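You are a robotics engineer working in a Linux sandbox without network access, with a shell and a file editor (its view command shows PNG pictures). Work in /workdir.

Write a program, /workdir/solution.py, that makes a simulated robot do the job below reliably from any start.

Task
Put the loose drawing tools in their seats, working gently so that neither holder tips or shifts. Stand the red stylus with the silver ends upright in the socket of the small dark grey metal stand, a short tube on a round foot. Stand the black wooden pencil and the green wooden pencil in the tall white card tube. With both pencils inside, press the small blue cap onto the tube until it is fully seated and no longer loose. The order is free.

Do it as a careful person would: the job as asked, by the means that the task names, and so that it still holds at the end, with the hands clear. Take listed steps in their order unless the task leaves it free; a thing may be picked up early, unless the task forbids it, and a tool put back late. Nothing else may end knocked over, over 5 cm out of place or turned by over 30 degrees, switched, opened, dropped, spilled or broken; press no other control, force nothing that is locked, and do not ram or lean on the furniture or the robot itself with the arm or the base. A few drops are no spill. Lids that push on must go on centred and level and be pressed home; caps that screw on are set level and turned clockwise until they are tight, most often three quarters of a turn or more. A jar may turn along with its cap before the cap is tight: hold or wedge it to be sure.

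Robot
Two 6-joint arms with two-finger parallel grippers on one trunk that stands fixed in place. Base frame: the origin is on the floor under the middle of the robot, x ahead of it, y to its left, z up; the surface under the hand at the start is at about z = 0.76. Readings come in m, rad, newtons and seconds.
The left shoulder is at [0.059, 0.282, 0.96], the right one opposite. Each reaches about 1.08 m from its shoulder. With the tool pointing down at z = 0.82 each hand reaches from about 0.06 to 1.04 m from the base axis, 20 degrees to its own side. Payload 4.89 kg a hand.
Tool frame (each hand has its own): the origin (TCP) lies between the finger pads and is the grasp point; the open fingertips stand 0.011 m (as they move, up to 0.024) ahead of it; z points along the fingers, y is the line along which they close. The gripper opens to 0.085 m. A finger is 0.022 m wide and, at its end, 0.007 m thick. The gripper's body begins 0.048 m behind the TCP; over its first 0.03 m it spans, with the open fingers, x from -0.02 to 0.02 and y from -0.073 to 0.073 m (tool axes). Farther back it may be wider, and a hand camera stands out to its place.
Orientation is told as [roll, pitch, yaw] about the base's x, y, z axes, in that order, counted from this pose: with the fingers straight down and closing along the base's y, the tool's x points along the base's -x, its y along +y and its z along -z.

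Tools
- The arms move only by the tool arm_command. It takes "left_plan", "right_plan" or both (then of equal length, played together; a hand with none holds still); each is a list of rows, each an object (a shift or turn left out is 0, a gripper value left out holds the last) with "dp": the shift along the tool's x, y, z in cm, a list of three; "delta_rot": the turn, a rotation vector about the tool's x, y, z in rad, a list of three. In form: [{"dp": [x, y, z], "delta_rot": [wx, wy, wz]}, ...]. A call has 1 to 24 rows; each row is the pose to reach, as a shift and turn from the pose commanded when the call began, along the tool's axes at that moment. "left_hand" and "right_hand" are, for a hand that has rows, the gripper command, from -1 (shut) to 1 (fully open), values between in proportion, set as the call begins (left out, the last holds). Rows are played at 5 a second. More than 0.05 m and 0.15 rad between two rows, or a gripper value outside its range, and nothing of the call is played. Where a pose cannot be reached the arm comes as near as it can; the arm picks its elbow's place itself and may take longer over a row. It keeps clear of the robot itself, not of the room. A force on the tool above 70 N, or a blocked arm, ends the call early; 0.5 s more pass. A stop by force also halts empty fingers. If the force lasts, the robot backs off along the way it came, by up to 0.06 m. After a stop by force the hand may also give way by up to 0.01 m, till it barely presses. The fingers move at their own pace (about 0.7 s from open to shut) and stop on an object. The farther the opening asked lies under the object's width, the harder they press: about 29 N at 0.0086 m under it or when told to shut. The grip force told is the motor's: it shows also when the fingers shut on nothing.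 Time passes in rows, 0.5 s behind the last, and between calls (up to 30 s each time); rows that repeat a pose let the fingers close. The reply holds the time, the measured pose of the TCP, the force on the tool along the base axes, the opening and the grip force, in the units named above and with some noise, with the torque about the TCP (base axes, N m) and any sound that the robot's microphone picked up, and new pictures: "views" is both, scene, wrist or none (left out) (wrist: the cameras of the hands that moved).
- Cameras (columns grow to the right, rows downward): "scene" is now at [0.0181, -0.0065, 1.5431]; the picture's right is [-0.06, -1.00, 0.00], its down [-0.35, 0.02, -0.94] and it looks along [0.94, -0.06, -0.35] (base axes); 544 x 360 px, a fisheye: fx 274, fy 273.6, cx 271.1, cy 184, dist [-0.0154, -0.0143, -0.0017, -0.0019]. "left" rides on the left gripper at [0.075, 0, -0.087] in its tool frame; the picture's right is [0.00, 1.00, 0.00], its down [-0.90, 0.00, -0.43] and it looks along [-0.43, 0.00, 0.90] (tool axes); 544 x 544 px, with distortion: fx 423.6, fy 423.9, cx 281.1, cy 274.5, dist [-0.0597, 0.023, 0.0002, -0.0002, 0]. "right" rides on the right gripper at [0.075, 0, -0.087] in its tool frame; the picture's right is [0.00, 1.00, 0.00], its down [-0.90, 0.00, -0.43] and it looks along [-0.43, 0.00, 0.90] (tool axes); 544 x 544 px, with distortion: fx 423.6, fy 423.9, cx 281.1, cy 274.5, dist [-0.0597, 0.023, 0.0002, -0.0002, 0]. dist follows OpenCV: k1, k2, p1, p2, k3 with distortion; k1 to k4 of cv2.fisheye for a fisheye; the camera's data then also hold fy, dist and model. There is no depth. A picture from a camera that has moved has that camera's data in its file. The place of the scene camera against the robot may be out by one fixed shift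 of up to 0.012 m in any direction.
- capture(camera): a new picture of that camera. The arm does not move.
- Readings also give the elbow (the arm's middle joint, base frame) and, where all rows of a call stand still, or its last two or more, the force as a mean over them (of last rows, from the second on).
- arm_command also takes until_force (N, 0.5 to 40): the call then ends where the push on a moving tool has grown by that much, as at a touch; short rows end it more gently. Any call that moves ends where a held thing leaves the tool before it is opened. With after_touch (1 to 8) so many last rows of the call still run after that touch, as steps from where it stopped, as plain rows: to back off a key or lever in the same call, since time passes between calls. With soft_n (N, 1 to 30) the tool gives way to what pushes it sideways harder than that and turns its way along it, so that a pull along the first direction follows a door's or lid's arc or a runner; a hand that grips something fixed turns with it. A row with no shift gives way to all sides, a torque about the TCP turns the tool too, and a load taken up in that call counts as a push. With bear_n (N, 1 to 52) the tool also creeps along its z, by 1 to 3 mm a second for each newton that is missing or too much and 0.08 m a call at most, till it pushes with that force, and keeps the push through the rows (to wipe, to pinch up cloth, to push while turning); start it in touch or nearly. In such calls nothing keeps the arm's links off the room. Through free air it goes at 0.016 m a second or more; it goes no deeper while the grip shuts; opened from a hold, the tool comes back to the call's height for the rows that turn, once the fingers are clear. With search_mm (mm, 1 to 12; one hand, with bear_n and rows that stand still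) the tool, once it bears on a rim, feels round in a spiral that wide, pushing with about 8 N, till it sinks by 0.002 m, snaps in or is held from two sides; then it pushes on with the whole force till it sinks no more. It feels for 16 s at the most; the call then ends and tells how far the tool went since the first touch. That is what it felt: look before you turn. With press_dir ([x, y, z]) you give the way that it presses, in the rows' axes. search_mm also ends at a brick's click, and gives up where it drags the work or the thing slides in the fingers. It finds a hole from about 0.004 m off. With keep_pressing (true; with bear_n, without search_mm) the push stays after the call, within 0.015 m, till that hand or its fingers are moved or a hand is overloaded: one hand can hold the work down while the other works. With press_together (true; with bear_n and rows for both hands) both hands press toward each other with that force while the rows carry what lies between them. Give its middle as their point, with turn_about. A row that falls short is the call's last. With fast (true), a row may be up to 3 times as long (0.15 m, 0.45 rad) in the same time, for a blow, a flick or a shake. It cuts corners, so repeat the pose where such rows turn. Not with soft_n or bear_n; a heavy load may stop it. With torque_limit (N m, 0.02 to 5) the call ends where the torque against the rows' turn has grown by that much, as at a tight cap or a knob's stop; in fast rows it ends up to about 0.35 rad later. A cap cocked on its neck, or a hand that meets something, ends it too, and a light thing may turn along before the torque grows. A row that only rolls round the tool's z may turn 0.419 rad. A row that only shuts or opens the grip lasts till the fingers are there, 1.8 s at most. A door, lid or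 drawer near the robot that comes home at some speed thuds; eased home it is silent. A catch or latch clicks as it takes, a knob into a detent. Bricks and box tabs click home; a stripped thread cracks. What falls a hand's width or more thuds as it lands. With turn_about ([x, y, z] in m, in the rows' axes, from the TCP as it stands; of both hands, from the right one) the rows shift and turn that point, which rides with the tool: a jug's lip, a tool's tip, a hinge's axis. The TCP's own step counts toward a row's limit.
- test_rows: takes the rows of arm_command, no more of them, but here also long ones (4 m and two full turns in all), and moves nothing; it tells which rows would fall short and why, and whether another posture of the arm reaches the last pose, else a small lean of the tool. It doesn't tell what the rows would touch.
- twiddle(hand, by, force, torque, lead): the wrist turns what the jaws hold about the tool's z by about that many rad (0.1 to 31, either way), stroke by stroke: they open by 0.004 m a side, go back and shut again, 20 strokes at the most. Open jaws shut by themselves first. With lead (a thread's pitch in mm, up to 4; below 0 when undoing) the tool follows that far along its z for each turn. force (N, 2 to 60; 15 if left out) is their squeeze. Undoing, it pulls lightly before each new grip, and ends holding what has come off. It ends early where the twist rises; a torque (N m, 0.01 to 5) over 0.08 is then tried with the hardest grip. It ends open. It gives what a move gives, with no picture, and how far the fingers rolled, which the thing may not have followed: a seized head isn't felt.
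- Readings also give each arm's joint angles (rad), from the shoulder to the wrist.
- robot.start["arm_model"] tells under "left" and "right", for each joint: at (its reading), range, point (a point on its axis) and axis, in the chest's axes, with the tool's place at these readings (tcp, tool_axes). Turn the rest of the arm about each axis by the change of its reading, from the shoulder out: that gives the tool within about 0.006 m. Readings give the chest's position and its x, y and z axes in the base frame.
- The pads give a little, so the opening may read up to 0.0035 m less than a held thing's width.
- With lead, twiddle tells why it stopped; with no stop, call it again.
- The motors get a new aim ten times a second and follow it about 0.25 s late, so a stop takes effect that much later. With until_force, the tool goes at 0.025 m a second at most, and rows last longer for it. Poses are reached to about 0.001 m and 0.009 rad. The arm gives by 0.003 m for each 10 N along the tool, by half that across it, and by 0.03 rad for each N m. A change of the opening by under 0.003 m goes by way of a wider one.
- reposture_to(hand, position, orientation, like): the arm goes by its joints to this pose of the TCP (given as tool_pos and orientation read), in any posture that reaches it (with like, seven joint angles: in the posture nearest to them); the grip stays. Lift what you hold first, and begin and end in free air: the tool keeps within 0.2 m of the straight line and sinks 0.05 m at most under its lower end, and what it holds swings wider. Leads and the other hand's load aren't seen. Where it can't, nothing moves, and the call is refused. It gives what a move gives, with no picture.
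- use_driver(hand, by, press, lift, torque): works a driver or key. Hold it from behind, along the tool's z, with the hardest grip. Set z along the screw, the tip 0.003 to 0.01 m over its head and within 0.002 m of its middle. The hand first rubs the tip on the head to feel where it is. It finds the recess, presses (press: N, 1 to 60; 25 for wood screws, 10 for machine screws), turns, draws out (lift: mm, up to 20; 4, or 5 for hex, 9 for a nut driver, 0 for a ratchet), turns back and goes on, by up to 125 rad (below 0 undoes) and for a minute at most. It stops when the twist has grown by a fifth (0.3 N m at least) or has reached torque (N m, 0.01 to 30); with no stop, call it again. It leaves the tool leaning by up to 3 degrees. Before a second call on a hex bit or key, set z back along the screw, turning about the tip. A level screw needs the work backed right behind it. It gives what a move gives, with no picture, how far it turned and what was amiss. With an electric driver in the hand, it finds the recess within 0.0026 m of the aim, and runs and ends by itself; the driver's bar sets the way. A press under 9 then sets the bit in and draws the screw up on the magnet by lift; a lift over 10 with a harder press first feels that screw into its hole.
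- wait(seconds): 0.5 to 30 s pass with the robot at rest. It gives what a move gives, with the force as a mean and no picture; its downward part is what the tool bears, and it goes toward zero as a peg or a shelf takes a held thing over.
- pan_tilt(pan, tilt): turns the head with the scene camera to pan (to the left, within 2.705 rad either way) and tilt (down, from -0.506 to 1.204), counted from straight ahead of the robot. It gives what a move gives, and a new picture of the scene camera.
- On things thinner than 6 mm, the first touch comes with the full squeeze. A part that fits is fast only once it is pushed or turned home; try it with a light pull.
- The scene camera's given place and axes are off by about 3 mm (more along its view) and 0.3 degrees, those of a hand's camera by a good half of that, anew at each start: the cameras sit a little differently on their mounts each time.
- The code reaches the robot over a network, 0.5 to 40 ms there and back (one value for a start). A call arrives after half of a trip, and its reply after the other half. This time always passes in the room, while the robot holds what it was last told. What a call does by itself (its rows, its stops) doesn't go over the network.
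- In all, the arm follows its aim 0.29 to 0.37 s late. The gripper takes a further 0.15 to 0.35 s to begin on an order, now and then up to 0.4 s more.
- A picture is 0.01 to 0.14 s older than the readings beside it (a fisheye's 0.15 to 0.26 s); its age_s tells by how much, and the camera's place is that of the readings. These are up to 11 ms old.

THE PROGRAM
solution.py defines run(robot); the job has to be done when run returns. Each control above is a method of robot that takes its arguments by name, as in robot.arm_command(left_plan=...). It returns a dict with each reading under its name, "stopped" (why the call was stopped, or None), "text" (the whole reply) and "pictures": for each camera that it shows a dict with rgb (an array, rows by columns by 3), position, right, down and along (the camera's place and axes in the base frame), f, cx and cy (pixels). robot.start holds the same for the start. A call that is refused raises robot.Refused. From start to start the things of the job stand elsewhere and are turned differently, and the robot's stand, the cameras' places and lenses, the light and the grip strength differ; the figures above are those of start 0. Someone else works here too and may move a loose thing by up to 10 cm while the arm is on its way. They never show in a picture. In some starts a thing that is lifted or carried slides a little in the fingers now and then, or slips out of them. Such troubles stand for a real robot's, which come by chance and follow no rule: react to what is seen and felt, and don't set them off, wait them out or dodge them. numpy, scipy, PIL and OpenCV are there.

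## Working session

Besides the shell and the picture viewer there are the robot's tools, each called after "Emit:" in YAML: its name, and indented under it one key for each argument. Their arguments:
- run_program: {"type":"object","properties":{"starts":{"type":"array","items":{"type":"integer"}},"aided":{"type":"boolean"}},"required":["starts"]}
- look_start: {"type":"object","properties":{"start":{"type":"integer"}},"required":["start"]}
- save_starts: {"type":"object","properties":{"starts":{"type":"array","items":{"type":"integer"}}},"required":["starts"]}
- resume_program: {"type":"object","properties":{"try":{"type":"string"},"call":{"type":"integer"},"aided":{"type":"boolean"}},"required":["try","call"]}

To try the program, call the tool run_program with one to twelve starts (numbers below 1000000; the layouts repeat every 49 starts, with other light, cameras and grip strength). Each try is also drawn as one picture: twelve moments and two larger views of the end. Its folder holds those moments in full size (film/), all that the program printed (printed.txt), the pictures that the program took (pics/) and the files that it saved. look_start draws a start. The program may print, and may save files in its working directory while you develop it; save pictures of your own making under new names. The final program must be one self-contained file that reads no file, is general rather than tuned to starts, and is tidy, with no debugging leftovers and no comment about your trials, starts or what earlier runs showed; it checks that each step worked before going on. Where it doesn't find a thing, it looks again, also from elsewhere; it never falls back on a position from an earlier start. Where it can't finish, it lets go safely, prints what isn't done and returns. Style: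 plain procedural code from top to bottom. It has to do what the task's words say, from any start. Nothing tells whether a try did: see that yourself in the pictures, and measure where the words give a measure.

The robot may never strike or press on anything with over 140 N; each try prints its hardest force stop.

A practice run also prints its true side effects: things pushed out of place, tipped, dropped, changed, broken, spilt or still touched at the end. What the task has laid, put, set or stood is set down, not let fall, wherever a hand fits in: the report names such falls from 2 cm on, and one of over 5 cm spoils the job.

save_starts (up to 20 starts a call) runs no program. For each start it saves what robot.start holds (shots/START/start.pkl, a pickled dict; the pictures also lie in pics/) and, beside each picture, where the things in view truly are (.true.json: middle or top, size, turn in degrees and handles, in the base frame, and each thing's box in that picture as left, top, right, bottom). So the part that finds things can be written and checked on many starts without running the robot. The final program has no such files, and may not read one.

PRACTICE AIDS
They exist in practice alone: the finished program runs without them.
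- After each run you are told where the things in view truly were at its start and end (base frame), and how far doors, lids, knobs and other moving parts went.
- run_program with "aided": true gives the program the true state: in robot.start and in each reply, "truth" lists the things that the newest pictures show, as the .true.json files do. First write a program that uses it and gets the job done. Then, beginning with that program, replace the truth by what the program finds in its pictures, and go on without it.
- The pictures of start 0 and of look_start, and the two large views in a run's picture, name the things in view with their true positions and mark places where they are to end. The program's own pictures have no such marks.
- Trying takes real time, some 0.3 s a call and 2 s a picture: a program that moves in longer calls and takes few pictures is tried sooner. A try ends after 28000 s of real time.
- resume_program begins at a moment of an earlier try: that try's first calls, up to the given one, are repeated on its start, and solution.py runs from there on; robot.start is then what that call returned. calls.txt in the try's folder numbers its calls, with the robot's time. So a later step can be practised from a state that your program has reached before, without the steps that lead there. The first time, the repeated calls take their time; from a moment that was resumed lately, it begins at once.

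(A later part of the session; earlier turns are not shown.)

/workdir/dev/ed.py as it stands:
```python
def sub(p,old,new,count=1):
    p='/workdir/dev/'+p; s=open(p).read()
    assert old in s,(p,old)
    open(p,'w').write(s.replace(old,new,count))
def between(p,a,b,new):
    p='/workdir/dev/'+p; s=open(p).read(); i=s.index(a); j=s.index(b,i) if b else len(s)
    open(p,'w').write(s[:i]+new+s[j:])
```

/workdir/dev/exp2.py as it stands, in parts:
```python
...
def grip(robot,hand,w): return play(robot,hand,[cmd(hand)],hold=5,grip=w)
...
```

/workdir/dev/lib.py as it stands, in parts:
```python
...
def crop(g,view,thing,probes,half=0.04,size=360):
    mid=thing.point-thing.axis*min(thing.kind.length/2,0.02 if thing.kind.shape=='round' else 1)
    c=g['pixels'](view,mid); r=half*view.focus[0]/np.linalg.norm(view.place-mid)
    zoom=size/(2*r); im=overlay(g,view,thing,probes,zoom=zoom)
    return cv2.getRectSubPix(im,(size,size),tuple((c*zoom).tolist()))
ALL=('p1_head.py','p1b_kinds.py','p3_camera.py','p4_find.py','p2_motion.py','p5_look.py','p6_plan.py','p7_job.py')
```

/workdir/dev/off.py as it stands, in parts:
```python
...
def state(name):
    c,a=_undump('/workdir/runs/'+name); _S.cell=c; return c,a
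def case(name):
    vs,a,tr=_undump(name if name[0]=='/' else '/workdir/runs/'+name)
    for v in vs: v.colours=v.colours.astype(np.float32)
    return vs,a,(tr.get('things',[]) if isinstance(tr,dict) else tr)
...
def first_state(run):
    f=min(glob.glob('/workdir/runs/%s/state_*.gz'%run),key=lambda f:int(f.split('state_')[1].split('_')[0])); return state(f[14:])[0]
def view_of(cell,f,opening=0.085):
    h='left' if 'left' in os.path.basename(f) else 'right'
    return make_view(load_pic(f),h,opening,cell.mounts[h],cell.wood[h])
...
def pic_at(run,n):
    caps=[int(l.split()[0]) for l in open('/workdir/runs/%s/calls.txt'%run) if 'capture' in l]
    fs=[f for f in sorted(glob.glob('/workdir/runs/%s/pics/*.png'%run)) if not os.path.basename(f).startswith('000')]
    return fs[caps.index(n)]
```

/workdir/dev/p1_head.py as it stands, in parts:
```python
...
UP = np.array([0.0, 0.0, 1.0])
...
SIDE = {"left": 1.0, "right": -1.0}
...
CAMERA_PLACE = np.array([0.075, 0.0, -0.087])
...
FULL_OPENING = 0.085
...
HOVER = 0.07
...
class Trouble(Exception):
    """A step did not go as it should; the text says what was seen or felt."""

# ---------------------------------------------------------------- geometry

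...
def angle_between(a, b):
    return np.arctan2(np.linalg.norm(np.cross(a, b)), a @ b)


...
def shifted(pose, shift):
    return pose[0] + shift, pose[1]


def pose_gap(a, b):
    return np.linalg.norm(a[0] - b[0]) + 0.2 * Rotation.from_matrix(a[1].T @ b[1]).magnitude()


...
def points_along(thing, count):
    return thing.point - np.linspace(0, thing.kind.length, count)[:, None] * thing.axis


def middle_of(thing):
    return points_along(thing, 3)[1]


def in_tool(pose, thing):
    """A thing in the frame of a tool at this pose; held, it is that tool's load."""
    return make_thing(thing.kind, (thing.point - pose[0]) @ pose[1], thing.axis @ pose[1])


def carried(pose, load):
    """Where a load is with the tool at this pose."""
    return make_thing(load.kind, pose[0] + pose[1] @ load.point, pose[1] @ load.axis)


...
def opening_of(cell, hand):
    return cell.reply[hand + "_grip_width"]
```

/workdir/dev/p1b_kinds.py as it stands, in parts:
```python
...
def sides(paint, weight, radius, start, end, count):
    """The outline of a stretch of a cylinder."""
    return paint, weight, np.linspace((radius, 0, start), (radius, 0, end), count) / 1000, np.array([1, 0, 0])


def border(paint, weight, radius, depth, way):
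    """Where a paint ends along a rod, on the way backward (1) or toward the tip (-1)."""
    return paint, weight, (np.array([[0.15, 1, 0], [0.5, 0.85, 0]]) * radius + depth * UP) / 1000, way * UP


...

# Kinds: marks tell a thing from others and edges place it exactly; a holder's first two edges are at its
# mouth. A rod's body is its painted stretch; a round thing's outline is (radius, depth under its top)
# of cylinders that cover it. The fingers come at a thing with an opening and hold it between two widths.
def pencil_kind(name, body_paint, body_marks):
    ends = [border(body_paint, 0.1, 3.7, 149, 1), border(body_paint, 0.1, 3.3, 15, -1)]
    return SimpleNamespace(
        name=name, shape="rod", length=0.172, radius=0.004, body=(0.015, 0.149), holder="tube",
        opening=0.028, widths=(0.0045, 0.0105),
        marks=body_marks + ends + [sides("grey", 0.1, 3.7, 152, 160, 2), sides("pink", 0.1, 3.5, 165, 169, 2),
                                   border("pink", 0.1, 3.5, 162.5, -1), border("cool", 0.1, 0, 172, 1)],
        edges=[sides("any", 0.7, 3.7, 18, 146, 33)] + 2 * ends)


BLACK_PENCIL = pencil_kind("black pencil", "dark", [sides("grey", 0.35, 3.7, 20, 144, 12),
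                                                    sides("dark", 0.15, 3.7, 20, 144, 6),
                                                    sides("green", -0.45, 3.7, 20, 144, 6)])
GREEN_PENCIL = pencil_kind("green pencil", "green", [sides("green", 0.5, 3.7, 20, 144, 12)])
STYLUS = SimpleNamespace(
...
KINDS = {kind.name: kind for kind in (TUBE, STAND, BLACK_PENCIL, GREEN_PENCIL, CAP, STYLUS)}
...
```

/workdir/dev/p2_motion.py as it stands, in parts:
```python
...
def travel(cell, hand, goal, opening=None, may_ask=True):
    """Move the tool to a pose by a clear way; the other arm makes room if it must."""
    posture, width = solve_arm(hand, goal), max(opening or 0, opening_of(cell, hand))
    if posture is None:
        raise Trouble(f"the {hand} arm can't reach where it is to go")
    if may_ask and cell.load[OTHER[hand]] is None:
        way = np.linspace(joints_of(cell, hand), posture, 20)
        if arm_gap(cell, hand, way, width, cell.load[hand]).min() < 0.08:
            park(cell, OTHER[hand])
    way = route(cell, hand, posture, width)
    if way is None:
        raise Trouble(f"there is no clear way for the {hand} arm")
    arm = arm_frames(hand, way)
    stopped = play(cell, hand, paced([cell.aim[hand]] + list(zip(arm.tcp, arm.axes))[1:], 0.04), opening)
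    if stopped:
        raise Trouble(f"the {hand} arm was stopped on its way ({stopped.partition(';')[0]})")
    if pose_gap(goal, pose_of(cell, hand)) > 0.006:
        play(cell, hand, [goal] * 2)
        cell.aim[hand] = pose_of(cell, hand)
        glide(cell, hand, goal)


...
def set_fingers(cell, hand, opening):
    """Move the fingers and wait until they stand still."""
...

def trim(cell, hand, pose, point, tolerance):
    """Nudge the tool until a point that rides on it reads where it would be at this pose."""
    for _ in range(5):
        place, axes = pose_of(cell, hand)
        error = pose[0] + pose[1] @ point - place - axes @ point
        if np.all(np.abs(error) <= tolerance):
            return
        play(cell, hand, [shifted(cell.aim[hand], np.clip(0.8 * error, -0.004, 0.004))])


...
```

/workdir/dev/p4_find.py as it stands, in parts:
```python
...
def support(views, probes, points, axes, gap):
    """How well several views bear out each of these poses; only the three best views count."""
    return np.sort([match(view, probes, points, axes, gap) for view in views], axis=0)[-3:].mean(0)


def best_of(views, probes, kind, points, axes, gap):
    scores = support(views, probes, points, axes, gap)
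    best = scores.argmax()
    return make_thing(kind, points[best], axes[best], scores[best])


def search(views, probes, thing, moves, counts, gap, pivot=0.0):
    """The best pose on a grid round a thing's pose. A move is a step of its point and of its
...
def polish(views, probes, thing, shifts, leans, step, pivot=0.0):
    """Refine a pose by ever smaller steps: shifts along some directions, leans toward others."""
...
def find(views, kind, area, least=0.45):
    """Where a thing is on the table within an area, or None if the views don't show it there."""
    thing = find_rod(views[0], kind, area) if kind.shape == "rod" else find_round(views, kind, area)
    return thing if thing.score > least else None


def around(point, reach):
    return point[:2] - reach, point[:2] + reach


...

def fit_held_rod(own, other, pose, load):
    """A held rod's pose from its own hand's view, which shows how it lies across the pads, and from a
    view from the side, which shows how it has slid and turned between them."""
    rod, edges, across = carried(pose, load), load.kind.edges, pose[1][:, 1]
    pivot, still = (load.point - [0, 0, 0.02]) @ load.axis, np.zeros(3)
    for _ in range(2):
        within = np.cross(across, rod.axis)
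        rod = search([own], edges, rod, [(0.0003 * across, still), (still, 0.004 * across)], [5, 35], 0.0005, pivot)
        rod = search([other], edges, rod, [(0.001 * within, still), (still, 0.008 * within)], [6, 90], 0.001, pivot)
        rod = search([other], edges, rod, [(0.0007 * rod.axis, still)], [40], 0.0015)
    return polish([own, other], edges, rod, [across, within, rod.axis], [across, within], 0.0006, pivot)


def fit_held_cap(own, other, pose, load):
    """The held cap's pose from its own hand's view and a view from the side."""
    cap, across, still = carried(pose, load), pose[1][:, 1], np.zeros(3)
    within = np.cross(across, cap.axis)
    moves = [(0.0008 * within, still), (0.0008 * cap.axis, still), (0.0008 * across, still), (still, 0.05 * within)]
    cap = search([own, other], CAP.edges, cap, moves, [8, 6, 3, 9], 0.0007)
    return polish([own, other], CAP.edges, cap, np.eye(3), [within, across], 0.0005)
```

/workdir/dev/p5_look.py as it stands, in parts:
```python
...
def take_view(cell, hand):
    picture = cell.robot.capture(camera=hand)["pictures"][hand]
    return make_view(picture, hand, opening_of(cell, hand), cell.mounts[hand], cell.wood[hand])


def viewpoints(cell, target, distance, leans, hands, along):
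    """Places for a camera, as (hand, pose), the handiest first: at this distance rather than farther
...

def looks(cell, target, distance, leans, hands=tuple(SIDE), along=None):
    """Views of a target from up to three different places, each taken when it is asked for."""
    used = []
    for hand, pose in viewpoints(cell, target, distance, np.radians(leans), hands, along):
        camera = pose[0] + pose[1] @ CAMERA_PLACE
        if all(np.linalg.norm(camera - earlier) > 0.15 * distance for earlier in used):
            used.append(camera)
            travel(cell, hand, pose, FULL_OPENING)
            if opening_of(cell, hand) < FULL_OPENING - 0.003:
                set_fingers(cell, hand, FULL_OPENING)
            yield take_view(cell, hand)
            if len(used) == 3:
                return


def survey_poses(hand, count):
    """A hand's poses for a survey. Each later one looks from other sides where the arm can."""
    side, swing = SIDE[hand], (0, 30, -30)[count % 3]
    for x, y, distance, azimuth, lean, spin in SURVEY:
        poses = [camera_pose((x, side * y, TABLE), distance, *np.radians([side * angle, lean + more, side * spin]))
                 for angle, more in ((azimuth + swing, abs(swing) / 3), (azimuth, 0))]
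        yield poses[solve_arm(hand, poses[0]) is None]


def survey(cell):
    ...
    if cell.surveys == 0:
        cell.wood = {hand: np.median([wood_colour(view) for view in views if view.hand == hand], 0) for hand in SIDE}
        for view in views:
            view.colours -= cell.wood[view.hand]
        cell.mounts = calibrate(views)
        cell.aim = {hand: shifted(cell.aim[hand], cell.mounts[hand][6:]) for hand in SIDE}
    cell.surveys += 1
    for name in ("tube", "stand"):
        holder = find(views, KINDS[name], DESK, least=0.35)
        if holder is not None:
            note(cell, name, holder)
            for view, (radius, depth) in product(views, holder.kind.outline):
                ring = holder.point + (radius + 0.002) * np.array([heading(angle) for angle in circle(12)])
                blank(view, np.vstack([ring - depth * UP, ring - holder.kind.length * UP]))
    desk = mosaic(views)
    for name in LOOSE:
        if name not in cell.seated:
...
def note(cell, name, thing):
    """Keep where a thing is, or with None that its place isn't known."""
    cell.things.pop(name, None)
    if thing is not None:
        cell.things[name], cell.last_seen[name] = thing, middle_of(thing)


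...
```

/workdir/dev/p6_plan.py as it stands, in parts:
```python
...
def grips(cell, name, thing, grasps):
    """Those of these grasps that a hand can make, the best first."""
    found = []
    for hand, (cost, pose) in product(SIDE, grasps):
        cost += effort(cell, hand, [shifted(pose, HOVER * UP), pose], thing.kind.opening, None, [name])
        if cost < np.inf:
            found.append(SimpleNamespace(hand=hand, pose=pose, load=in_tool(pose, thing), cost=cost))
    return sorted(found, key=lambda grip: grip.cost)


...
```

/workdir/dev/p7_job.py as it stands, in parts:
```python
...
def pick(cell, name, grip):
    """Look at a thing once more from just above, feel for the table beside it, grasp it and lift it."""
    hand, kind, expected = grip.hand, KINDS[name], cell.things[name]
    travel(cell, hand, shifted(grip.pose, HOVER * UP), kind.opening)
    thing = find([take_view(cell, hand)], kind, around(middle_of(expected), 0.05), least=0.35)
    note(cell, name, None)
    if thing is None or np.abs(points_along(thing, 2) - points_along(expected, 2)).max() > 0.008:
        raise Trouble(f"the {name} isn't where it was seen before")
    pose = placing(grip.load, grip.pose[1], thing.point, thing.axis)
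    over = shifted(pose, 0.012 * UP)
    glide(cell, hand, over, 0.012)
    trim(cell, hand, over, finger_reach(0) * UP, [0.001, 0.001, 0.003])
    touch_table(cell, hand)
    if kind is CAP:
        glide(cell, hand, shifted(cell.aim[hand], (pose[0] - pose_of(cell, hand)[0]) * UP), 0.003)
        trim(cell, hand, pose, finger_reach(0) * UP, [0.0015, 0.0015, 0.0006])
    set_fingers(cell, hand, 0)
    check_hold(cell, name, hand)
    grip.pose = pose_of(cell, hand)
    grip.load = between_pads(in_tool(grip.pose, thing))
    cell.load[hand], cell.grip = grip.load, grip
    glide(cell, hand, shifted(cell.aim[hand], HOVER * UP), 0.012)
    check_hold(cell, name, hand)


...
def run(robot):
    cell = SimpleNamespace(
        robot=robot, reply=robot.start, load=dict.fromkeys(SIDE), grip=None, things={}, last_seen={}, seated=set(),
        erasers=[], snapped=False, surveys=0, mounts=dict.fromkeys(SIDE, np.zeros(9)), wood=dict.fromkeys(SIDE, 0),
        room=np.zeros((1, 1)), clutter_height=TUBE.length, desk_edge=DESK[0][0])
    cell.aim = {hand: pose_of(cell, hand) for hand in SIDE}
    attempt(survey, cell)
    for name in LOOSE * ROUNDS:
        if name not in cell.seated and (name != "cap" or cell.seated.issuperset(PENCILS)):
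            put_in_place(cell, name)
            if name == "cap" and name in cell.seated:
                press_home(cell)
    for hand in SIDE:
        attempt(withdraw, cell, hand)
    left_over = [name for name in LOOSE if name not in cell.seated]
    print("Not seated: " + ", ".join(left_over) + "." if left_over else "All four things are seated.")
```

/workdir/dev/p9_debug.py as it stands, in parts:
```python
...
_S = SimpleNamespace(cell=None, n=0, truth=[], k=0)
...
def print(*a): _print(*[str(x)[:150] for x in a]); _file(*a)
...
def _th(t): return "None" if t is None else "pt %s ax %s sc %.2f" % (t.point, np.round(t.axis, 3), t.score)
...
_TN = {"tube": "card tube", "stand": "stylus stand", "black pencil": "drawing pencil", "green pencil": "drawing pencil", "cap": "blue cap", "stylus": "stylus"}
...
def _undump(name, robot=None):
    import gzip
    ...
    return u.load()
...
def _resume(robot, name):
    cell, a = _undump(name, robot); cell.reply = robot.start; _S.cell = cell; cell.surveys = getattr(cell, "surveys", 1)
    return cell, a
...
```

```bash
cd /workdir/dev && cat > /tmp/e.py <<'E'
from ed import *
sub('p5_look.py','DESK, least=0.35)','DESK, least=0.29)')
# close look
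sub('p4_find.py','''def around(point, reach):''','''def find_again(view, expected):
    """A thing in a close view, or None unless it still lies where it was seen before. A rod whose
    ends don't show well is taken not to have slid along itself."""
    kind = expected.kind
    thing = find([view], kind, around(middle_of(expected), 0.05), least=0.35)
    if thing is None:
        return None
    slide = (thing.point - expected.point) @ thing.axis * thing.axis
    unslid = best_of([view], kind.marks, kind, (thing.point - slide)[None], thing.axis[None], 0.0025)
    if np.linalg.norm(slide) > 0.004 and unslid.score > thing.score - 0.1:
        thing = unslid
    return thing if np.abs(points_along(thing, 2) - points_along(expected, 2)).max() < 0.008 else None


def around(point, reach):''')
sub('p7_job.py','''    hand, kind, expected = grip.hand, KINDS[name], cell.things[name]
    travel(cell, hand, shifted(grip.pose, HOVER * UP), kind.opening)
    thing = find([take_view(cell, hand)], kind, around(middle_of(expected), 0.05), least=0.35)
    note(cell, name, None)
    if thing is None or np.abs(points_along(thing, 2) - points_along(expected, 2)).max() > 0.008:
''','''    hand, kind = grip.hand, KINDS[name]
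    cell.tried.append(grip.pose)
    travel(cell, hand, shifted(grip.pose, HOVER * UP), kind.opening)
    thing = find_again(take_view(cell, hand), cell.things[name])
    note(cell, name, None)
    if thing is None:
''')
sub('p6_plan.py','''    """Those of these grasps that a hand can make, the best first."""''','''    """Those of these grasps that a hand can make, the best first; one that was tried before counts as worse."""''')
sub('p6_plan.py','''        if cost < np.inf:
            found.append(SimpleNamespace(hand=hand''','''        if cost < np.inf:
            cost += 1.5 * sum(pose_gap(pose, earlier) < 0.02 for earlier in cell.tried)
            found.append(SimpleNamespace(hand=hand''')
sub('p7_job.py','''        erasers=[], snapped=False, surveys=0, mounts=dict.fromkeys(SIDE, np.zeros(9)), wood=dict.fromkeys(SIDE, 0),
        room=np.zeros((1, 1)),''','''        erasers=[], tried=[], snapped=False, surveys=0, mounts=dict.fromkeys(SIDE, np.zeros(9)),
        wood=dict.fromkeys(SIDE, 0), room=np.zeros((1, 1)),''')
sub('p9_debug.py','cell.surveys = getattr(cell, "surveys", 1)','cell.surveys = getattr(cell, "surveys", 1); cell.tried = getattr(cell, "tried", [])')
sub('off.py','c,a=_undump(\'/workdir/runs/\'+name); _S.cell=c;','c,a=_undump(\'/workdir/runs/\'+name); _S.cell=c; c.tried=getattr(c,"tried",[]);')
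# no way
sub('p1_head.py','''# ---------------------------------------------------------------- geometry''','''class NoWay(Trouble):
    """An arm has not moved, since it found no clear way."""


# ---------------------------------------------------------------- geometry''')
sub('p2_motion.py','raise Trouble(f"there is no clear way','raise NoWay(f"there is no clear way')
between('p5_look.py','def looks(','def survey_poses','''def looks(cell, target, distance, leans, hands=tuple(SIDE), along=None):
    """Views of a target from up to three different places, each taken when it is asked for."""
    used, barred = [], 0
    for hand, pose in viewpoints(cell, target, distance, np.radians(leans), hands, along):
        camera = pose[0] + pose[1] @ CAMERA_PLACE
        if len(used) == 3 or barred == 20:
            return
        if any(np.linalg.norm(camera - earlier) < 0.15 * distance for earlier in used):
            continue
        try:
            travel(cell, hand, pose, FULL_OPENING)
        except NoWay:
            barred += 1
            continue
        used.append(camera)
        open_fully(cell, hand)
        yield take_view(cell, hand)


''')
sub('p5_look.py','''        if opening_of(cell, hand) < FULL_OPENING - 0.003:
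            set_fingers(cell, hand, FULL_OPENING)
        for pose in survey''','''        open_fully(cell, hand)
        for pose in survey''')
sub('p2_motion.py','''def trim(cell''','''def open_fully(cell, hand):
    if opening_of(cell, hand) < FULL_OPENING - 0.003:
        set_fingers(cell, hand, FULL_OPENING)


def trim(cell''')
# rod slide range
between('p4_find.py','def fit_held_rod','def fit_held_cap','''def fit_held_rod(own, other, pose, load):
    """A held rod's pose from its own hand's view, which shows how it lies across the pads, and from a
    view from the side, which shows how it has turned between them and how far it has slid down."""
    rod, edges, across = carried(pose, load), load.kind.edges, pose[1][:, 1]
    pivot, still = (load.point - [0, 0, 0.02]) @ load.axis, np.zeros(3)
    for slide, steps in ((0.005, 16), (0, 4)):
        within = np.cross(across, rod.axis)
        rod = search([own], edges, rod, [(0.0003 * across, still), (still, 0.004 * across)], [5, 35], 0.0005, pivot)
        rod = search([other], edges, rod, [(0.001 * within, still), (still, 0.008 * within)], [6, 90], 0.001, pivot)
        rod.point = rod.point + slide * rod.axis
        rod = search([other], edges, rod, [(0.0007 * rod.axis, still)], [steps], 0.0015)
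    return polish([own, other], edges, rod, [across, within, rod.axis], [across, within], 0.0006, pivot)


''')
sub('p4_find.py','[8, 6, 3, 9], 0.0007)','[8, 10, 3, 9], 0.0007)')
E
python3 /tmp/e.py && cat > /tmp/t2.py <<'E'
exec(open('/workdir/dev/off.py').read())
_save=lambda *a:None; _log=lambda *a:None; _case=lambda *a:None; _truth=lambda *a:None
for f in sorted(glob.glob('/workdir/runs/030_*/case_*_rod.gz')+glob.glob('/workdir/runs/024_*/case_*_rod.gz')):
    (own,other),(pose,load),tr=case(f)
    r=fit_held_rod(own,other,pose,load); nom=carried(pose,load)
    T=[np.array(t['centre']) for t in tr if t['name']==_TN[load.kind.name] and 'centre' in t]
    if not T: print(f[14:],'no truth'); continue
    T=min(T,key=lambda t:np.linalg.norm(t-middle_of(r)))
    print(f[14:],load.kind.name[:5],'sc %.2f'%r.score,'err',np.round(1000*(middle_of(r)-T),1),'true slide %.1f'%(1000*(T-middle_of(nom))@r.axis),'turn %.1f'%np.degrees(angle_between(r.axis,nom.axis)))
E
python3 /tmp/t2.py
```

```text
0 [([0.72, 0.42, 1.17], 0.12, 0.0), ([0.82, 0.38, 1.14], 0.14, 0.0), ([0.82, 0.32, 1.14], 0.14, 0.0), ([0.67, 0.15, 1.14], 0.14, 0.0), ([0.63, -0.03, 1.07], 0.09, 0.01), ([0.6, 0.33, 1.17], 0.14, 0.0), ([0.61, 0.3, 1.08], 0.14, 0.0)]
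1 [([0.67, 0.36, 1.15], 0.14, 0.0), ([0.83, 0.26, 1.1], 0.14, 0.0), ([0.75, 0.23, 1.11], 0.14, 0.0), ([0.62, 0.08, 1.13], 0.14, 0.0), ([0.63, -0.03, 1.07], 0.09, 0.01), ([0.53, 0.28, 1.16], 0.14, 0.0), ([0.61, 0.3, 1.08], 0.14, 0.0)]
2 [([0.66, 0.47, 1.15], 0.14, 0.0), ([0.76, 0.47, 1.1], 0.14, 0.0), ([0.82, 0.44, 1.11], 0.14, 0.0), ([0.62, 0.22, 1.13], 0.14, 0.0), ([0.52, 0.06, 1.02], 0.14, 0.0), ([0.55, 0.35, 1.16], 0.14, 0.0), ([0.58, 0.36, 1.06], 0.14, 0.0)]Traceback (most recent call last):
  File "/tmp/e.py", line 1, in <module>
    from ed import *
ModuleNotFoundError: No module named 'ed'
```

```bash
cd /workdir/dev && PYTHONPATH=/workdir/dev python3 /tmp/e.py; cat > /tmp/t2.py <<'E'
exec(open('/workdir/dev/off.py').read())
_save=lambda *a:None; _log=lambda *a:None; _case=lambda *a:None; _truth=lambda *a:None
for f in sorted(glob.glob('/workdir/runs/030_*/case_*_rod.gz')+glob.glob('/workdir/runs/024_*/case_*_rod.gz')):
    (own,other),(pose,load),tr=case(f)
    r=fit_held_rod(own,other,pose,load); nom=carried(pose,load)
    T=[np.array(t['centre']) for t in tr if t['name']==_TN[load.kind.name] and 'centre' in t]
    if not T: print(f[14:],'no truth'); continue
    T=min(T,key=lambda t:np.linalg.norm(t-middle_of(r)))
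    print(f[14:],load.kind.name[:5],'sc %.2f'%r.score,'err',np.round(1000*(middle_of(r)-T),1),'true slide %.1f'%(1000*(T-middle_of(nom))@r.axis),'turn %.1f'%np.degrees(angle_between(r.axis,nom.axis)))
E
python3 /tmp/t2.py
```

```text
024_start0/case_134_rod.gz stylu sc 0.58 err [-1.4  0.   1.1] true slide 0.8 turn 0.5
024_start0/case_44_rod.gz black sc 0.64 err [ 0.4  0.7 -0.2] true slide -0.4 turn 0.8
024_start0/case_69_rod.gz green sc 0.60 err [ 0.9  0.4 -1.9] true slide -1.2 turn 0.3
024_start1/case_147_rod.gz stylu sc 0.57 err [-1.8  1.9  1.3] true slide 3.0 turn 0.8
024_start1/case_43_rod.gz black sc 0.49 err [  5.5 -13.8   1.8] true slide 0.1 turn 13.0
024_start1/case_77_rod.gz green sc 0.54 err [ 1.3  0.9 -0.7] true slide 0.0 turn 0.8
024_start2/case_139_rod.gz stylu sc 0.54 err [-3.  -0.1  1.3] true slide 1.5 turn 0.7
024_start2/case_49_rod.gz black sc 0.67 err [-0.2  0.5 -0.3] true slide 0.3 turn 0.5
024_start2/case_73_rod.gz green sc 0.62 err [-0.8  0.8  0.5] true slide -0.9 turn 0.2
024_start4/case_162_rod.gz stylu sc 0.57 err [ 1.1 -1.3  1.1] true slide 2.2 turn 0.4
024_start4/case_43_rod.gz black sc 0.59 err [  4.5 -11.4  -0.1] true slide -0.0 turn 13.4
024_start4/case_77_rod.gz green sc 0.64 err [ 0.7  1.  -1.3] true slide 0.5 turn 1.2
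024_start7/case_147_rod.gz stylu sc 0.49 err [-4.2  2.5  0.5] true slide 2.7 turn 0.8
024_start7/case_43_rod.gz black sc 0.76 err [-0.7  1.1 -0.9] true slide 0.2 turn 1.8
024_start7/case_66_rod.gz green sc 0.63 err [ 0.1  0.8 -1.7] true slide -2.6 turn 0.3
024_start8/case_131_rod.gz stylu sc 0.57 err [ 1.9 -1.6  0.8] true slide 0.8 turn 0.7
024_start8/case_138_rod.gz stylu sc 0.34 err [1.4 0.  1.4] true slide 1.8 turn 2.3
024_start8/case_44_rod.gz black sc 0.75 err [-0.2 -1.  -0.4] true slide 0.2 turn 1.0
024_start8/case_68_rod.gz green sc 0.65 err [-0.7 -0.7 -0.4] true slide -0.1 turn 0.3
030_start10/case_138_rod.gz stylu sc 0.52 err [-2.4 -0.7  1.2] true slide 1.9 turn 1.3
030_start10/case_44_rod.gz black sc 0.74 err [ 0.6  0.7 -1. ] true slide -0.1 turn 0.3
030_start10/case_67_rod.gz green sc 0.62 err [-0.2  1.  -0.7] true slide -1.1 turn 1.1
030_start11/case_143_rod.gz stylu sc 0.51 err [-3.2 -0.8  0.9] true slide 1.4 turn 0.6
030_start11/case_43_rod.gz black sc 0.76 err [-0.3 -0.7 -1. ] true slide 0.3 turn 0.5
030_start11/case_77_rod.gz green sc 0.62 err [ 0.2 -0.9 -0.9] true slide -2.6 turn 0.5
030_start12/case_140_rod.gz stylu sc 0.53 err [-2.8  2.1  0.3] true slide 0.7 turn 0.5
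030_start12/case_42_rod.gz black sc 0.65 err [ 0.6  1.1 -1.7] true slide 1.2 turn 2.6
030_start12/case_78_rod.gz green sc 0.57 err [ 1.6  0.1 -0.5] true slide -1.8 turn 0.6
030_start13/case_143_rod.gz stylu sc 0.54 err [ 2.  -0.9  1.3] true slide 3.9 turn 0.3
030_start13/case_43_rod.gz black sc 0.65 err [0.7 0.9 0.9] true slide -1.2 turn 2.3
030_start13/case_83_rod.gz green sc 0.54 err [ 1.3 -0.   0.5] true slide 1.6 turn 1.4
030_start14/case_169_rod.gz stylu sc 0.63 err [-2.7  0.7  0.4] true slide 1.0 turn 0.2
030_start14/case_42_rod.gz black sc 0.71 err [-0.1  0.2 -0.6] true slide 0.1 turn 0.4
030_start14/case_76_rod.gz green sc 0.60 err [ 0.2  1.7 -1.2] true slide -1.4 turn 0.2
030_start15/case_103_rod.gz black sc 0.78 err [ 2.  -0.4 -0.7] true slide 1.7 turn 0.3
030_start15/case_127_rod.gz green sc 0.67 err [ 2.2 -0.8 -1.4] true slide 1.2 turn 0.3
030_start15/case_196_rod.gz stylu sc 0.55 err [-1.3  0.1  1.3] true slide 1.4 turn 0.6
030_start16/case_148_rod.gz stylu sc 0.50 err [-3.2 -0.7  0.6] true slide 0.8 turn 0.1
030_start16/case_43_rod.gz black sc 0.67 err [ 1.  -1.1 -2.2] true slide -0.5 turn 0.4
030_start16/case_81_rod.gz green sc 0.60 err [ 1.2 -1.  -1.4] true slide 0.7 turn 0.3
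030_start17/case_119_rod.gz stylu sc 0.54 err [1.3 0.6 1.5] true slide 1.4 turn 0.4
030_start17/case_57_rod.gz black sc 0.61 err [ 0.3  1.1 -1.4] true slide -0.4 turn 0.6
030_start18/case_163_rod.gz stylu sc 0.50 err [ 2.2 -1.2  1.5] true slide 0.8 turn 0.3
030_start18/case_42_rod.gz black sc 0.70 err [ 0.6  0.4 -1.6] true slide 1.9 turn 2.3
030_start18/case_66_rod.gz green sc 0.54 err [ 0.9  0.7 -1.5] true slide -0.3 turn 0.4
030_start9/case_111_rod.gz green sc 0.62 err [ 0.4  1.4 -1.1] true slide -1.9 turn 0.5
030_start9/case_197_rod.gz stylu sc 0.54 err [-2.   1.4  1.4] true slide 2.7 turn 0.7
030_start9/case_63_rod.gz black sc 0.69 err [ 0.6  1.4 -0.9] true slide -0.6 turn 0.9
```

```bash
cd /workdir/dev && grep -A3 "held rod" ../runs/024_start1/log.txt | head -5;  grep -A3 "held rod" ../runs/024_start4/log.txt | head -5; cat > /tmp/t3.py <<'E'
exec(open('/workdir/dev/off.py').read())
_save=lambda *a:None; _log=lambda *a:None; _case=lambda *a:None; _truth=lambda *a:None
rows=[]
for f in ['024_start1/case_43_rod.gz','024_start4/case_43_rod.gz']:
    (own,other),(pose,load),tr=case(f)
    r=fit_held_rod(own,other,pose,load); nom=carried(pose,load)
    print(in_tool(pose,r).point,in_tool(pose,r).axis,load.point,load.axis,[support([v],r.kind.edges,t.point[None],t.axis[None],0.0007) for v in (own,other) for t in (r,nom)])
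    rows.append(np.hstack([crop(v,r,r.kind.edges,0.12,450) for v in (own,other)]))
cv2.imwrite('/tmp/a.png',np.vstack(rows))
E
python3 /tmp/t3.py
```

```text
[43 t=116]   held rod pt [ 0.5452 -0.4104  0.99  ] ax [ 0.004  0.008 -1.   ] sc 0.60 mid [ 0.5448 -0.4111  1.076 ] | load [ 0.1667 -0.0001  0.0197] [ 1.     0.004 -0.01 ] was [ 0.1666 -0.      0.0196] [ 1.    -0.    -0.002] 0.2s
        truth drawing pencil [0.543, -0.411, 1.076] yaw -128.0 tilt 90 [0.99, 1.162]
        truth drawing pencil [0.643, 0.226, 0.764] yaw 79.0 tilt 0 [0.76, 0.768]
[46 t=127]   let go at [ 0.5389 -0.3888  0.9732] F [0.0, -0.3, 0.1] w 0.0075
--
[43 t=110]   held rod pt [ 0.6486 -0.4158  0.9891] ax [-0.015 -0.009 -1.   ] sc 0.63 mid [ 0.6499 -0.4151  1.0751] | load [ 0.1696 -0.0023  0.0196] [ 1.    -0.018  0.005] was [0.1677 0.     0.02  ] [1. 0. 0.] 0.2s
        truth drawing pencil [0.65, -0.416, 1.077] yaw 42.0 tilt 90 [0.99, 1.163]
        truth drawing pencil [0.761, 0.447, 0.764] yaw -39.0 tilt 0 [0.76, 0.768]
[46 t=122]   let go at [ 0.6439 -0.3985  0.9734] F [0.0, -0.6, -0.9] w 0.0077
--
[0.1627 0.0004 0.0539] [0.9747 0.0097 0.2233] [ 0.1666 -0.      0.0196] [ 1.    -0.    -0.002] [array([0.5816], dtype=float32), array([0.351], dtype=float32), array([0.6234], dtype=float32), array([0.7351], dtype=float32)]
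[0.1655 0.0016 0.0521] [0.9726 0.013  0.232 ] [0.1677 0.     0.02  ] [1. 0. 0.] [array([0.585], dtype=float32), array([0.3735], dtype=float32), array([0.6741], dtype=float32), array([0.542], dtype=float32)]
```

View /tmp/a.png

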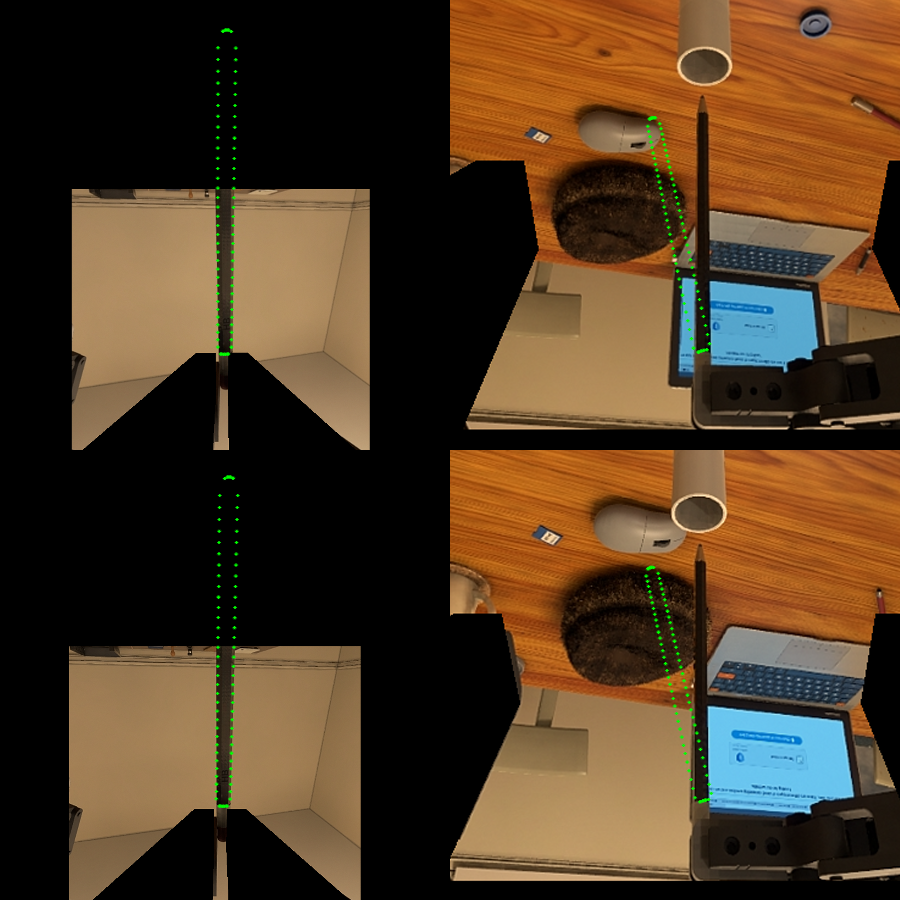

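```bash
cd /workdir/dev && cat > /tmp/t3.py <<'E'
exec(open('/workdir/dev/off.py').read())
_save=lambda *a:None; _log=lambda *a:None; _case=lambda *a:None; _truth=lambda *a:None
s0=search
def search(views,probes,thing,*a):
    r=s0(views,probes,thing,*a); l=in_tool(pose,r)
    if len(views)==1: print('  ',views[0].hand,np.round(1000*l.point,1),np.round(l.axis,3),'%.2f'%r.score,[round(float(support(views,[p],r.point[None],r.axis[None],0.001)[0]),2) for p in probes])
    return r
for f in ['024_start1/case_43_rod.gz','024_start4/case_43_rod.gz']:
    (own,other),(pose,load),tr=case(f); print(f,np.round(1000*load.point,1))
    r=fit_held_rod(own,other,pose,load)
E
python3 /tmp/t3.py
```

```text
024_start1/case_43_rod.gz [166.6  -0.   19.6]
   left [166.6  -0.6  19.6] [ 1.     0.    -0.002] 0.37 [0.38, 0.04, 0.0, 0.04, 0.0]
   right [166.6  -0.6  20.9] [1.    0.    0.006] 0.84 [0.68, 0.1, -0.02, 0.1, -0.02]
   right [167.4  -0.6  20.9] [1.    0.    0.006] 1.01 [0.68, -0.0, 0.01, -0.0, 0.01]
   left [167.4   0.1  20.9] [1.    0.008 0.006] 0.57 [0.38, 0.1, 0.0, 0.1, 0.0]
   right [163.2   0.1  54.3] [0.974 0.008 0.224] 0.69 [0.43, 0.08, 0.06, 0.08, 0.06]
   right [163.2   0.1  54.3] [0.974 0.008 0.224] 0.80 [0.43, 0.08, 0.06, 0.08, 0.06]
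024_start4/case_43_rod.gz [167.7   0.   20. ]
   left [167.7  -0.4  20. ] [ 1.    -0.004 -0.   ] 0.38 [0.38, 0.02, 0.0, 0.02, 0.0]
   right [167.7  -0.4  19.4] [ 1.    -0.004  0.008] 0.58 [0.66, -0.03, -0.01, -0.03, -0.01]
   right [170.6  -0.4  19.4] [ 1.    -0.004  0.008] 1.06 [0.64, -0.08, 0.08, -0.08, 0.08]
   left [170.6   1.   19.4] [1.    0.008 0.008] 0.38 [0.36, 0.1, 0.0, 0.1, 0.0]
   right [165.7   1.   53.5] [0.97  0.008 0.241] 0.70 [0.34, 0.09, 0.09, 0.09, 0.09]
   right [165.7   1.   53.5] [0.97  0.008 0.241] 0.77 [0.34, 0.09, 0.09, 0.09, 0.09]
```

```bash
cd /workdir/dev && cat > /tmp/e.py <<'E'
from ed import *
sub('p4_find.py','''    rod, edges, across = carried(pose, load), load.kind.edges, pose[1][:, 1]
''','''    rod, edges, flanks, across = carried(pose, load), load.kind.edges, load.kind.edges[:-2], pose[1][:, 1]
''')
sub('p4_find.py','rod = search([own], edges, rod','rod = search([own], flanks, rod')
sub('p4_find.py','rod = search([other], edges, rod, [(0.001 * within','rod = search([other], flanks, rod, [(0.001 * within')
between('p1b_kinds.py','# Kinds: marks','BLACK_PENCIL =','''# Kinds: marks tell a thing from others and edges place it exactly; a holder's first two edges are at its
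# mouth, and a rod's last two at the ends of its body, the painted stretch. A round thing's outline is
# (radius, depth under its top) of cylinders that cover it. The fingers come at a thing with an opening and
# hold it between two widths.
def pencil_kind(name, body_paint, body_marks):
    def ends(weight):
        return [border(body_paint, weight, 3.7, 149, 1), border(body_paint, weight, 3.3, 15, -1)]

    return SimpleNamespace(
        name=name, shape="rod", length=0.172, radius=0.004, body=(0.015, 0.149), holder="tube",
        opening=0.028, widths=(0.0045, 0.0105),
        marks=body_marks + ends(0.1) + [sides("grey", 0.1, 3.7, 152, 160, 2), sides("pink", 0.1, 3.5, 165, 169, 2),
                                        border("pink", 0.1, 3.5, 162.5, -1), border("cool", 0.1, 0, 172, 1)],
        edges=[sides("any", 0.7, 3.7, 18, 146, 33)] + ends(0.15))


''')
E
PYTHONPATH=. python3 /tmp/e.py; python3 /tmp/t2.py | awk '{print $1,$2,$4,$6,$7,$8,$9,$(NF-2),$NF}' | sed 's/case_//; s/_rod.gz//' | column -c 200
cat > /tmp/t4.py <<'E'
exec(open('/workdir/dev/off.py').read())
_log=lambda *a:None; _truth=lambda *a:None
cell=first_state('030_start17'); exp=cell.things['green pencil']; print(_th(exp))
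for n in (72,76,80,84,88):
    v=view_of(cell,pic_at('030_start17',n),0.028); print(n,_th(find_again(v,exp)))
E
python3 /tmp/t4.py
```

```text
pt [1.043 0.111 0.764] ax [ 0.444 -0.896  0.   ] sc 0.77
72 None
76 pt [1.0436 0.1098 0.764 ] ax [ 0.441 -0.898  0.   ] sc 0.52
80 None
84 None
88 Nonebash: column: command not found
```

```bash
cd /workdir/dev && python3 /tmp/t2.py | sed 's/case_//; s/_rod.gz//; s/true slide//; s/  */ /g' | paste - - ; cat > /tmp/t4.py <<'E'
exec(open('/workdir/dev/off.py').read())
_log=lambda *a:None; _truth=lambda *a:None
cell=first_state('030_start17'); exp=cell.things['green pencil']; print(_th(exp)); ims=[]
for n in (72,76,80):
    v=view_of(cell,pic_at('030_start17',n),0.028); t=find([v],exp.kind,around(middle_of(exp),0.05),least=0.0)
    aside=np.cross(UP,exp.axis); same=polish([v],exp.kind.marks,exp,[aside],[aside],0.002,0.086)
    print(n,_th(t),'|',_th(same))
    for q in (t,same): print([round(float(support([v],[p],q.point[None],q.axis[None],0.0025)[0]),2) for p in exp.kind.marks])
    ims.append(crop(v,t,exp.kind.marks,0.12,450))
cv2.imwrite('/tmp/a.png',np.hstack(ims))
E
python3 /tmp/t4.py
```

```text
024_start0/134 stylu sc 0.57 err [-1.5 -0. 1.1] 0.8 turn 0.5	024_start0/44 black sc 0.60 err [ 0.6 0.5 -0.5] -0.4 turn 0.8
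024_start0/69 green sc 0.56 err [ 0.8 0.6 -1.2] -1.2 turn 0.3	024_start1/147 stylu sc 0.57 err [-1.8 1.9 1.3] 3.0 turn 0.9
024_start1/43 black sc 0.65 err [ 1.2 -0.1 -0.4] 0.1 turn 0.9	024_start1/77 green sc 0.59 err [ 1.1 0.8 -0.4] 0.1 turn 0.3
024_start2/139 stylu sc 0.54 err [-2.7 0.2 1.1] 1.4 turn 0.1	024_start2/49 black sc 0.62 err [-0.2 0.6 -0.3] 0.3 turn 0.5
024_start2/73 green sc 0.58 err [-0.9 0.8 0.5] -0.9 turn 0.2	024_start4/162 stylu sc 0.57 err [ 1.2 -1.5 1.1] 2.2 turn 0.7
024_start4/43 black sc 0.65 err [ 0.8 1.2 -1.9] -0.0 turn 0.3	024_start4/77 green sc 0.60 err [ 0.6 1. -1.3] 0.5 turn 1.2
024_start7/147 stylu sc 0.49 err [-4.2 2.5 0.5] 2.7 turn 0.8	024_start7/43 black sc 0.70 err [-0.7 1.1 -0.9] 0.2 turn 1.9
024_start7/66 green sc 0.60 err [ 0.1 0.9 -1.6] -2.6 turn 0.1	024_start8/131 stylu sc 0.57 err [ 1.9 -1.7 0.9] 0.8 turn 0.7
024_start8/138 stylu sc 0.55 err [ 1.7 -1.6 1.4] 1.7 turn 0.6	024_start8/44 black sc 0.69 err [-0. -1. -0.4] 0.2 turn 1.1
024_start8/68 green sc 0.61 err [-0.6 -0.5 -0.4] -0.1 turn 0.3	030_start10/138 stylu sc 0.52 err [-2.4 -0.8 1.1] 1.9 turn 1.3
030_start10/44 black sc 0.68 err [ 0.6 0.7 -0.9] -0.1 turn 0.3	030_start10/67 green sc 0.58 err [-0.1 1. -0.7] -1.1 turn 1.1
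030_start11/143 stylu sc 0.51 err [-3.3 -0.8 0.8] 1.4 turn 0.8	030_start11/43 black sc 0.69 err [-0.3 -0.6 -1. ] 0.3 turn 0.5
030_start11/77 green sc 0.58 err [ 0.1 -0.8 -0.9] -2.6 turn 0.4	030_start12/140 stylu sc 0.53 err [-2.8 2.1 0.3] 0.7 turn 0.5
030_start12/42 black sc 0.61 err [ 0.7 1.1 -1.7] 1.2 turn 2.7	030_start12/78 green sc 0.59 err [1.1 0.6 0.1] -1.9 turn 0.7
030_start13/143 stylu sc 0.53 err [ 1.9 -0.8 1.2] 3.9 turn 0.6	030_start13/43 black sc 0.61 err [1.4 0.4 0.2] -1.2 turn 1.3
030_start13/83 green sc 0.51 err [ 1.3 -0. 0.5] 1.6 turn 1.3	030_start14/169 stylu sc 0.63 err [-2.7 0.7 0.5] 1.0 turn 0.2
030_start14/42 black sc 0.64 err [-0. 0.2 -0.6] 0.1 turn 0.3	030_start14/76 green sc 0.58 err [ 0.3 1.6 -1.2] -1.4 turn 0.2
030_start15/103 black sc 0.71 err [ 2. -0.4 -0.7] 1.7 turn 0.2	030_start15/127 green sc 0.62 err [ 2.4 -1.1 -1.1] 1.2 turn 0.4
030_start15/196 stylu sc 0.55 err [-1.3 0. 1.3] 1.4 turn 0.6	030_start16/148 stylu sc 0.50 err [-3. -0.7 0.6] 0.8 turn 0.3
030_start16/43 black sc 0.64 err [ 1. -1.2 -2.4] -0.5 turn 0.4	030_start16/81 green sc 0.57 err [ 1.2 -0.9 -1.5] 0.7 turn 0.4
030_start17/119 stylu sc 0.54 err [1.3 0.6 1.5] 1.4 turn 0.4	030_start17/57 black sc 0.57 err [ 0.3 1.1 -1.4] -0.4 turn 0.7
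030_start18/163 stylu sc 0.50 err [ 2.3 -1.3 1.4] 0.8 turn 0.4	030_start18/42 black sc 0.64 err [ 0.6 0.4 -1.5] 1.9 turn 2.4
030_start18/66 green sc 0.51 err [ 0.8 0.8 -1.6] -0.3 turn 0.3	030_start9/111 green sc 0.59 err [ 0.5 1.3 -1. ] -1.9 turn 0.4
030_start9/197 stylu sc 0.54 err [-1.9 1.3 1.4] 2.7 turn 0.5	030_start9/63 black sc 0.64 err [ 0.7 1.4 -0.9] -0.6 turn 0.8
pt [1.043 0.111 0.764] ax [ 0.444 -0.896  0.   ] sc 0.77
72 pt [0.9713 0.2569 0.764 ] ax [-0.442  0.897  0.   ] sc 0.53 | pt [1.0433 0.1111 0.764 ] ax [ 0.443 -0.897  0.   ] sc 0.25
[0.4, 0.08, 0.04, 0.02, -0.06, 0.05, -0.0]
[0.4, 0.0, 0.08, 0.0, 0.0, 0.0, 0.0]
76 pt [1.0436 0.1098 0.764 ] ax [ 0.441 -0.898  0.   ] sc 0.52 | pt [1.043 0.111 0.764] ax [ 0.441 -0.897  0.   ] sc 0.25
[0.4, 0.04, 0.08, 0.0, 0.0, 0.0, 0.0]
[0.4, 0.04, 0.08, 0.0, 0.0, 0.0, 0.0]
80 pt [0.9714 0.2577 0.764 ] ax [-0.439  0.898  0.   ] sc 0.54 | pt [1.0432 0.1111 0.764 ] ax [ 0.44  -0.898  0.   ] sc 0.27
[0.4, 0.08, 0.04, 0.02, -0.07, 0.05, 0.0]
[0.4, 0.0, 0.08, 0.0, 0.0, 0.0, 0.0]
```

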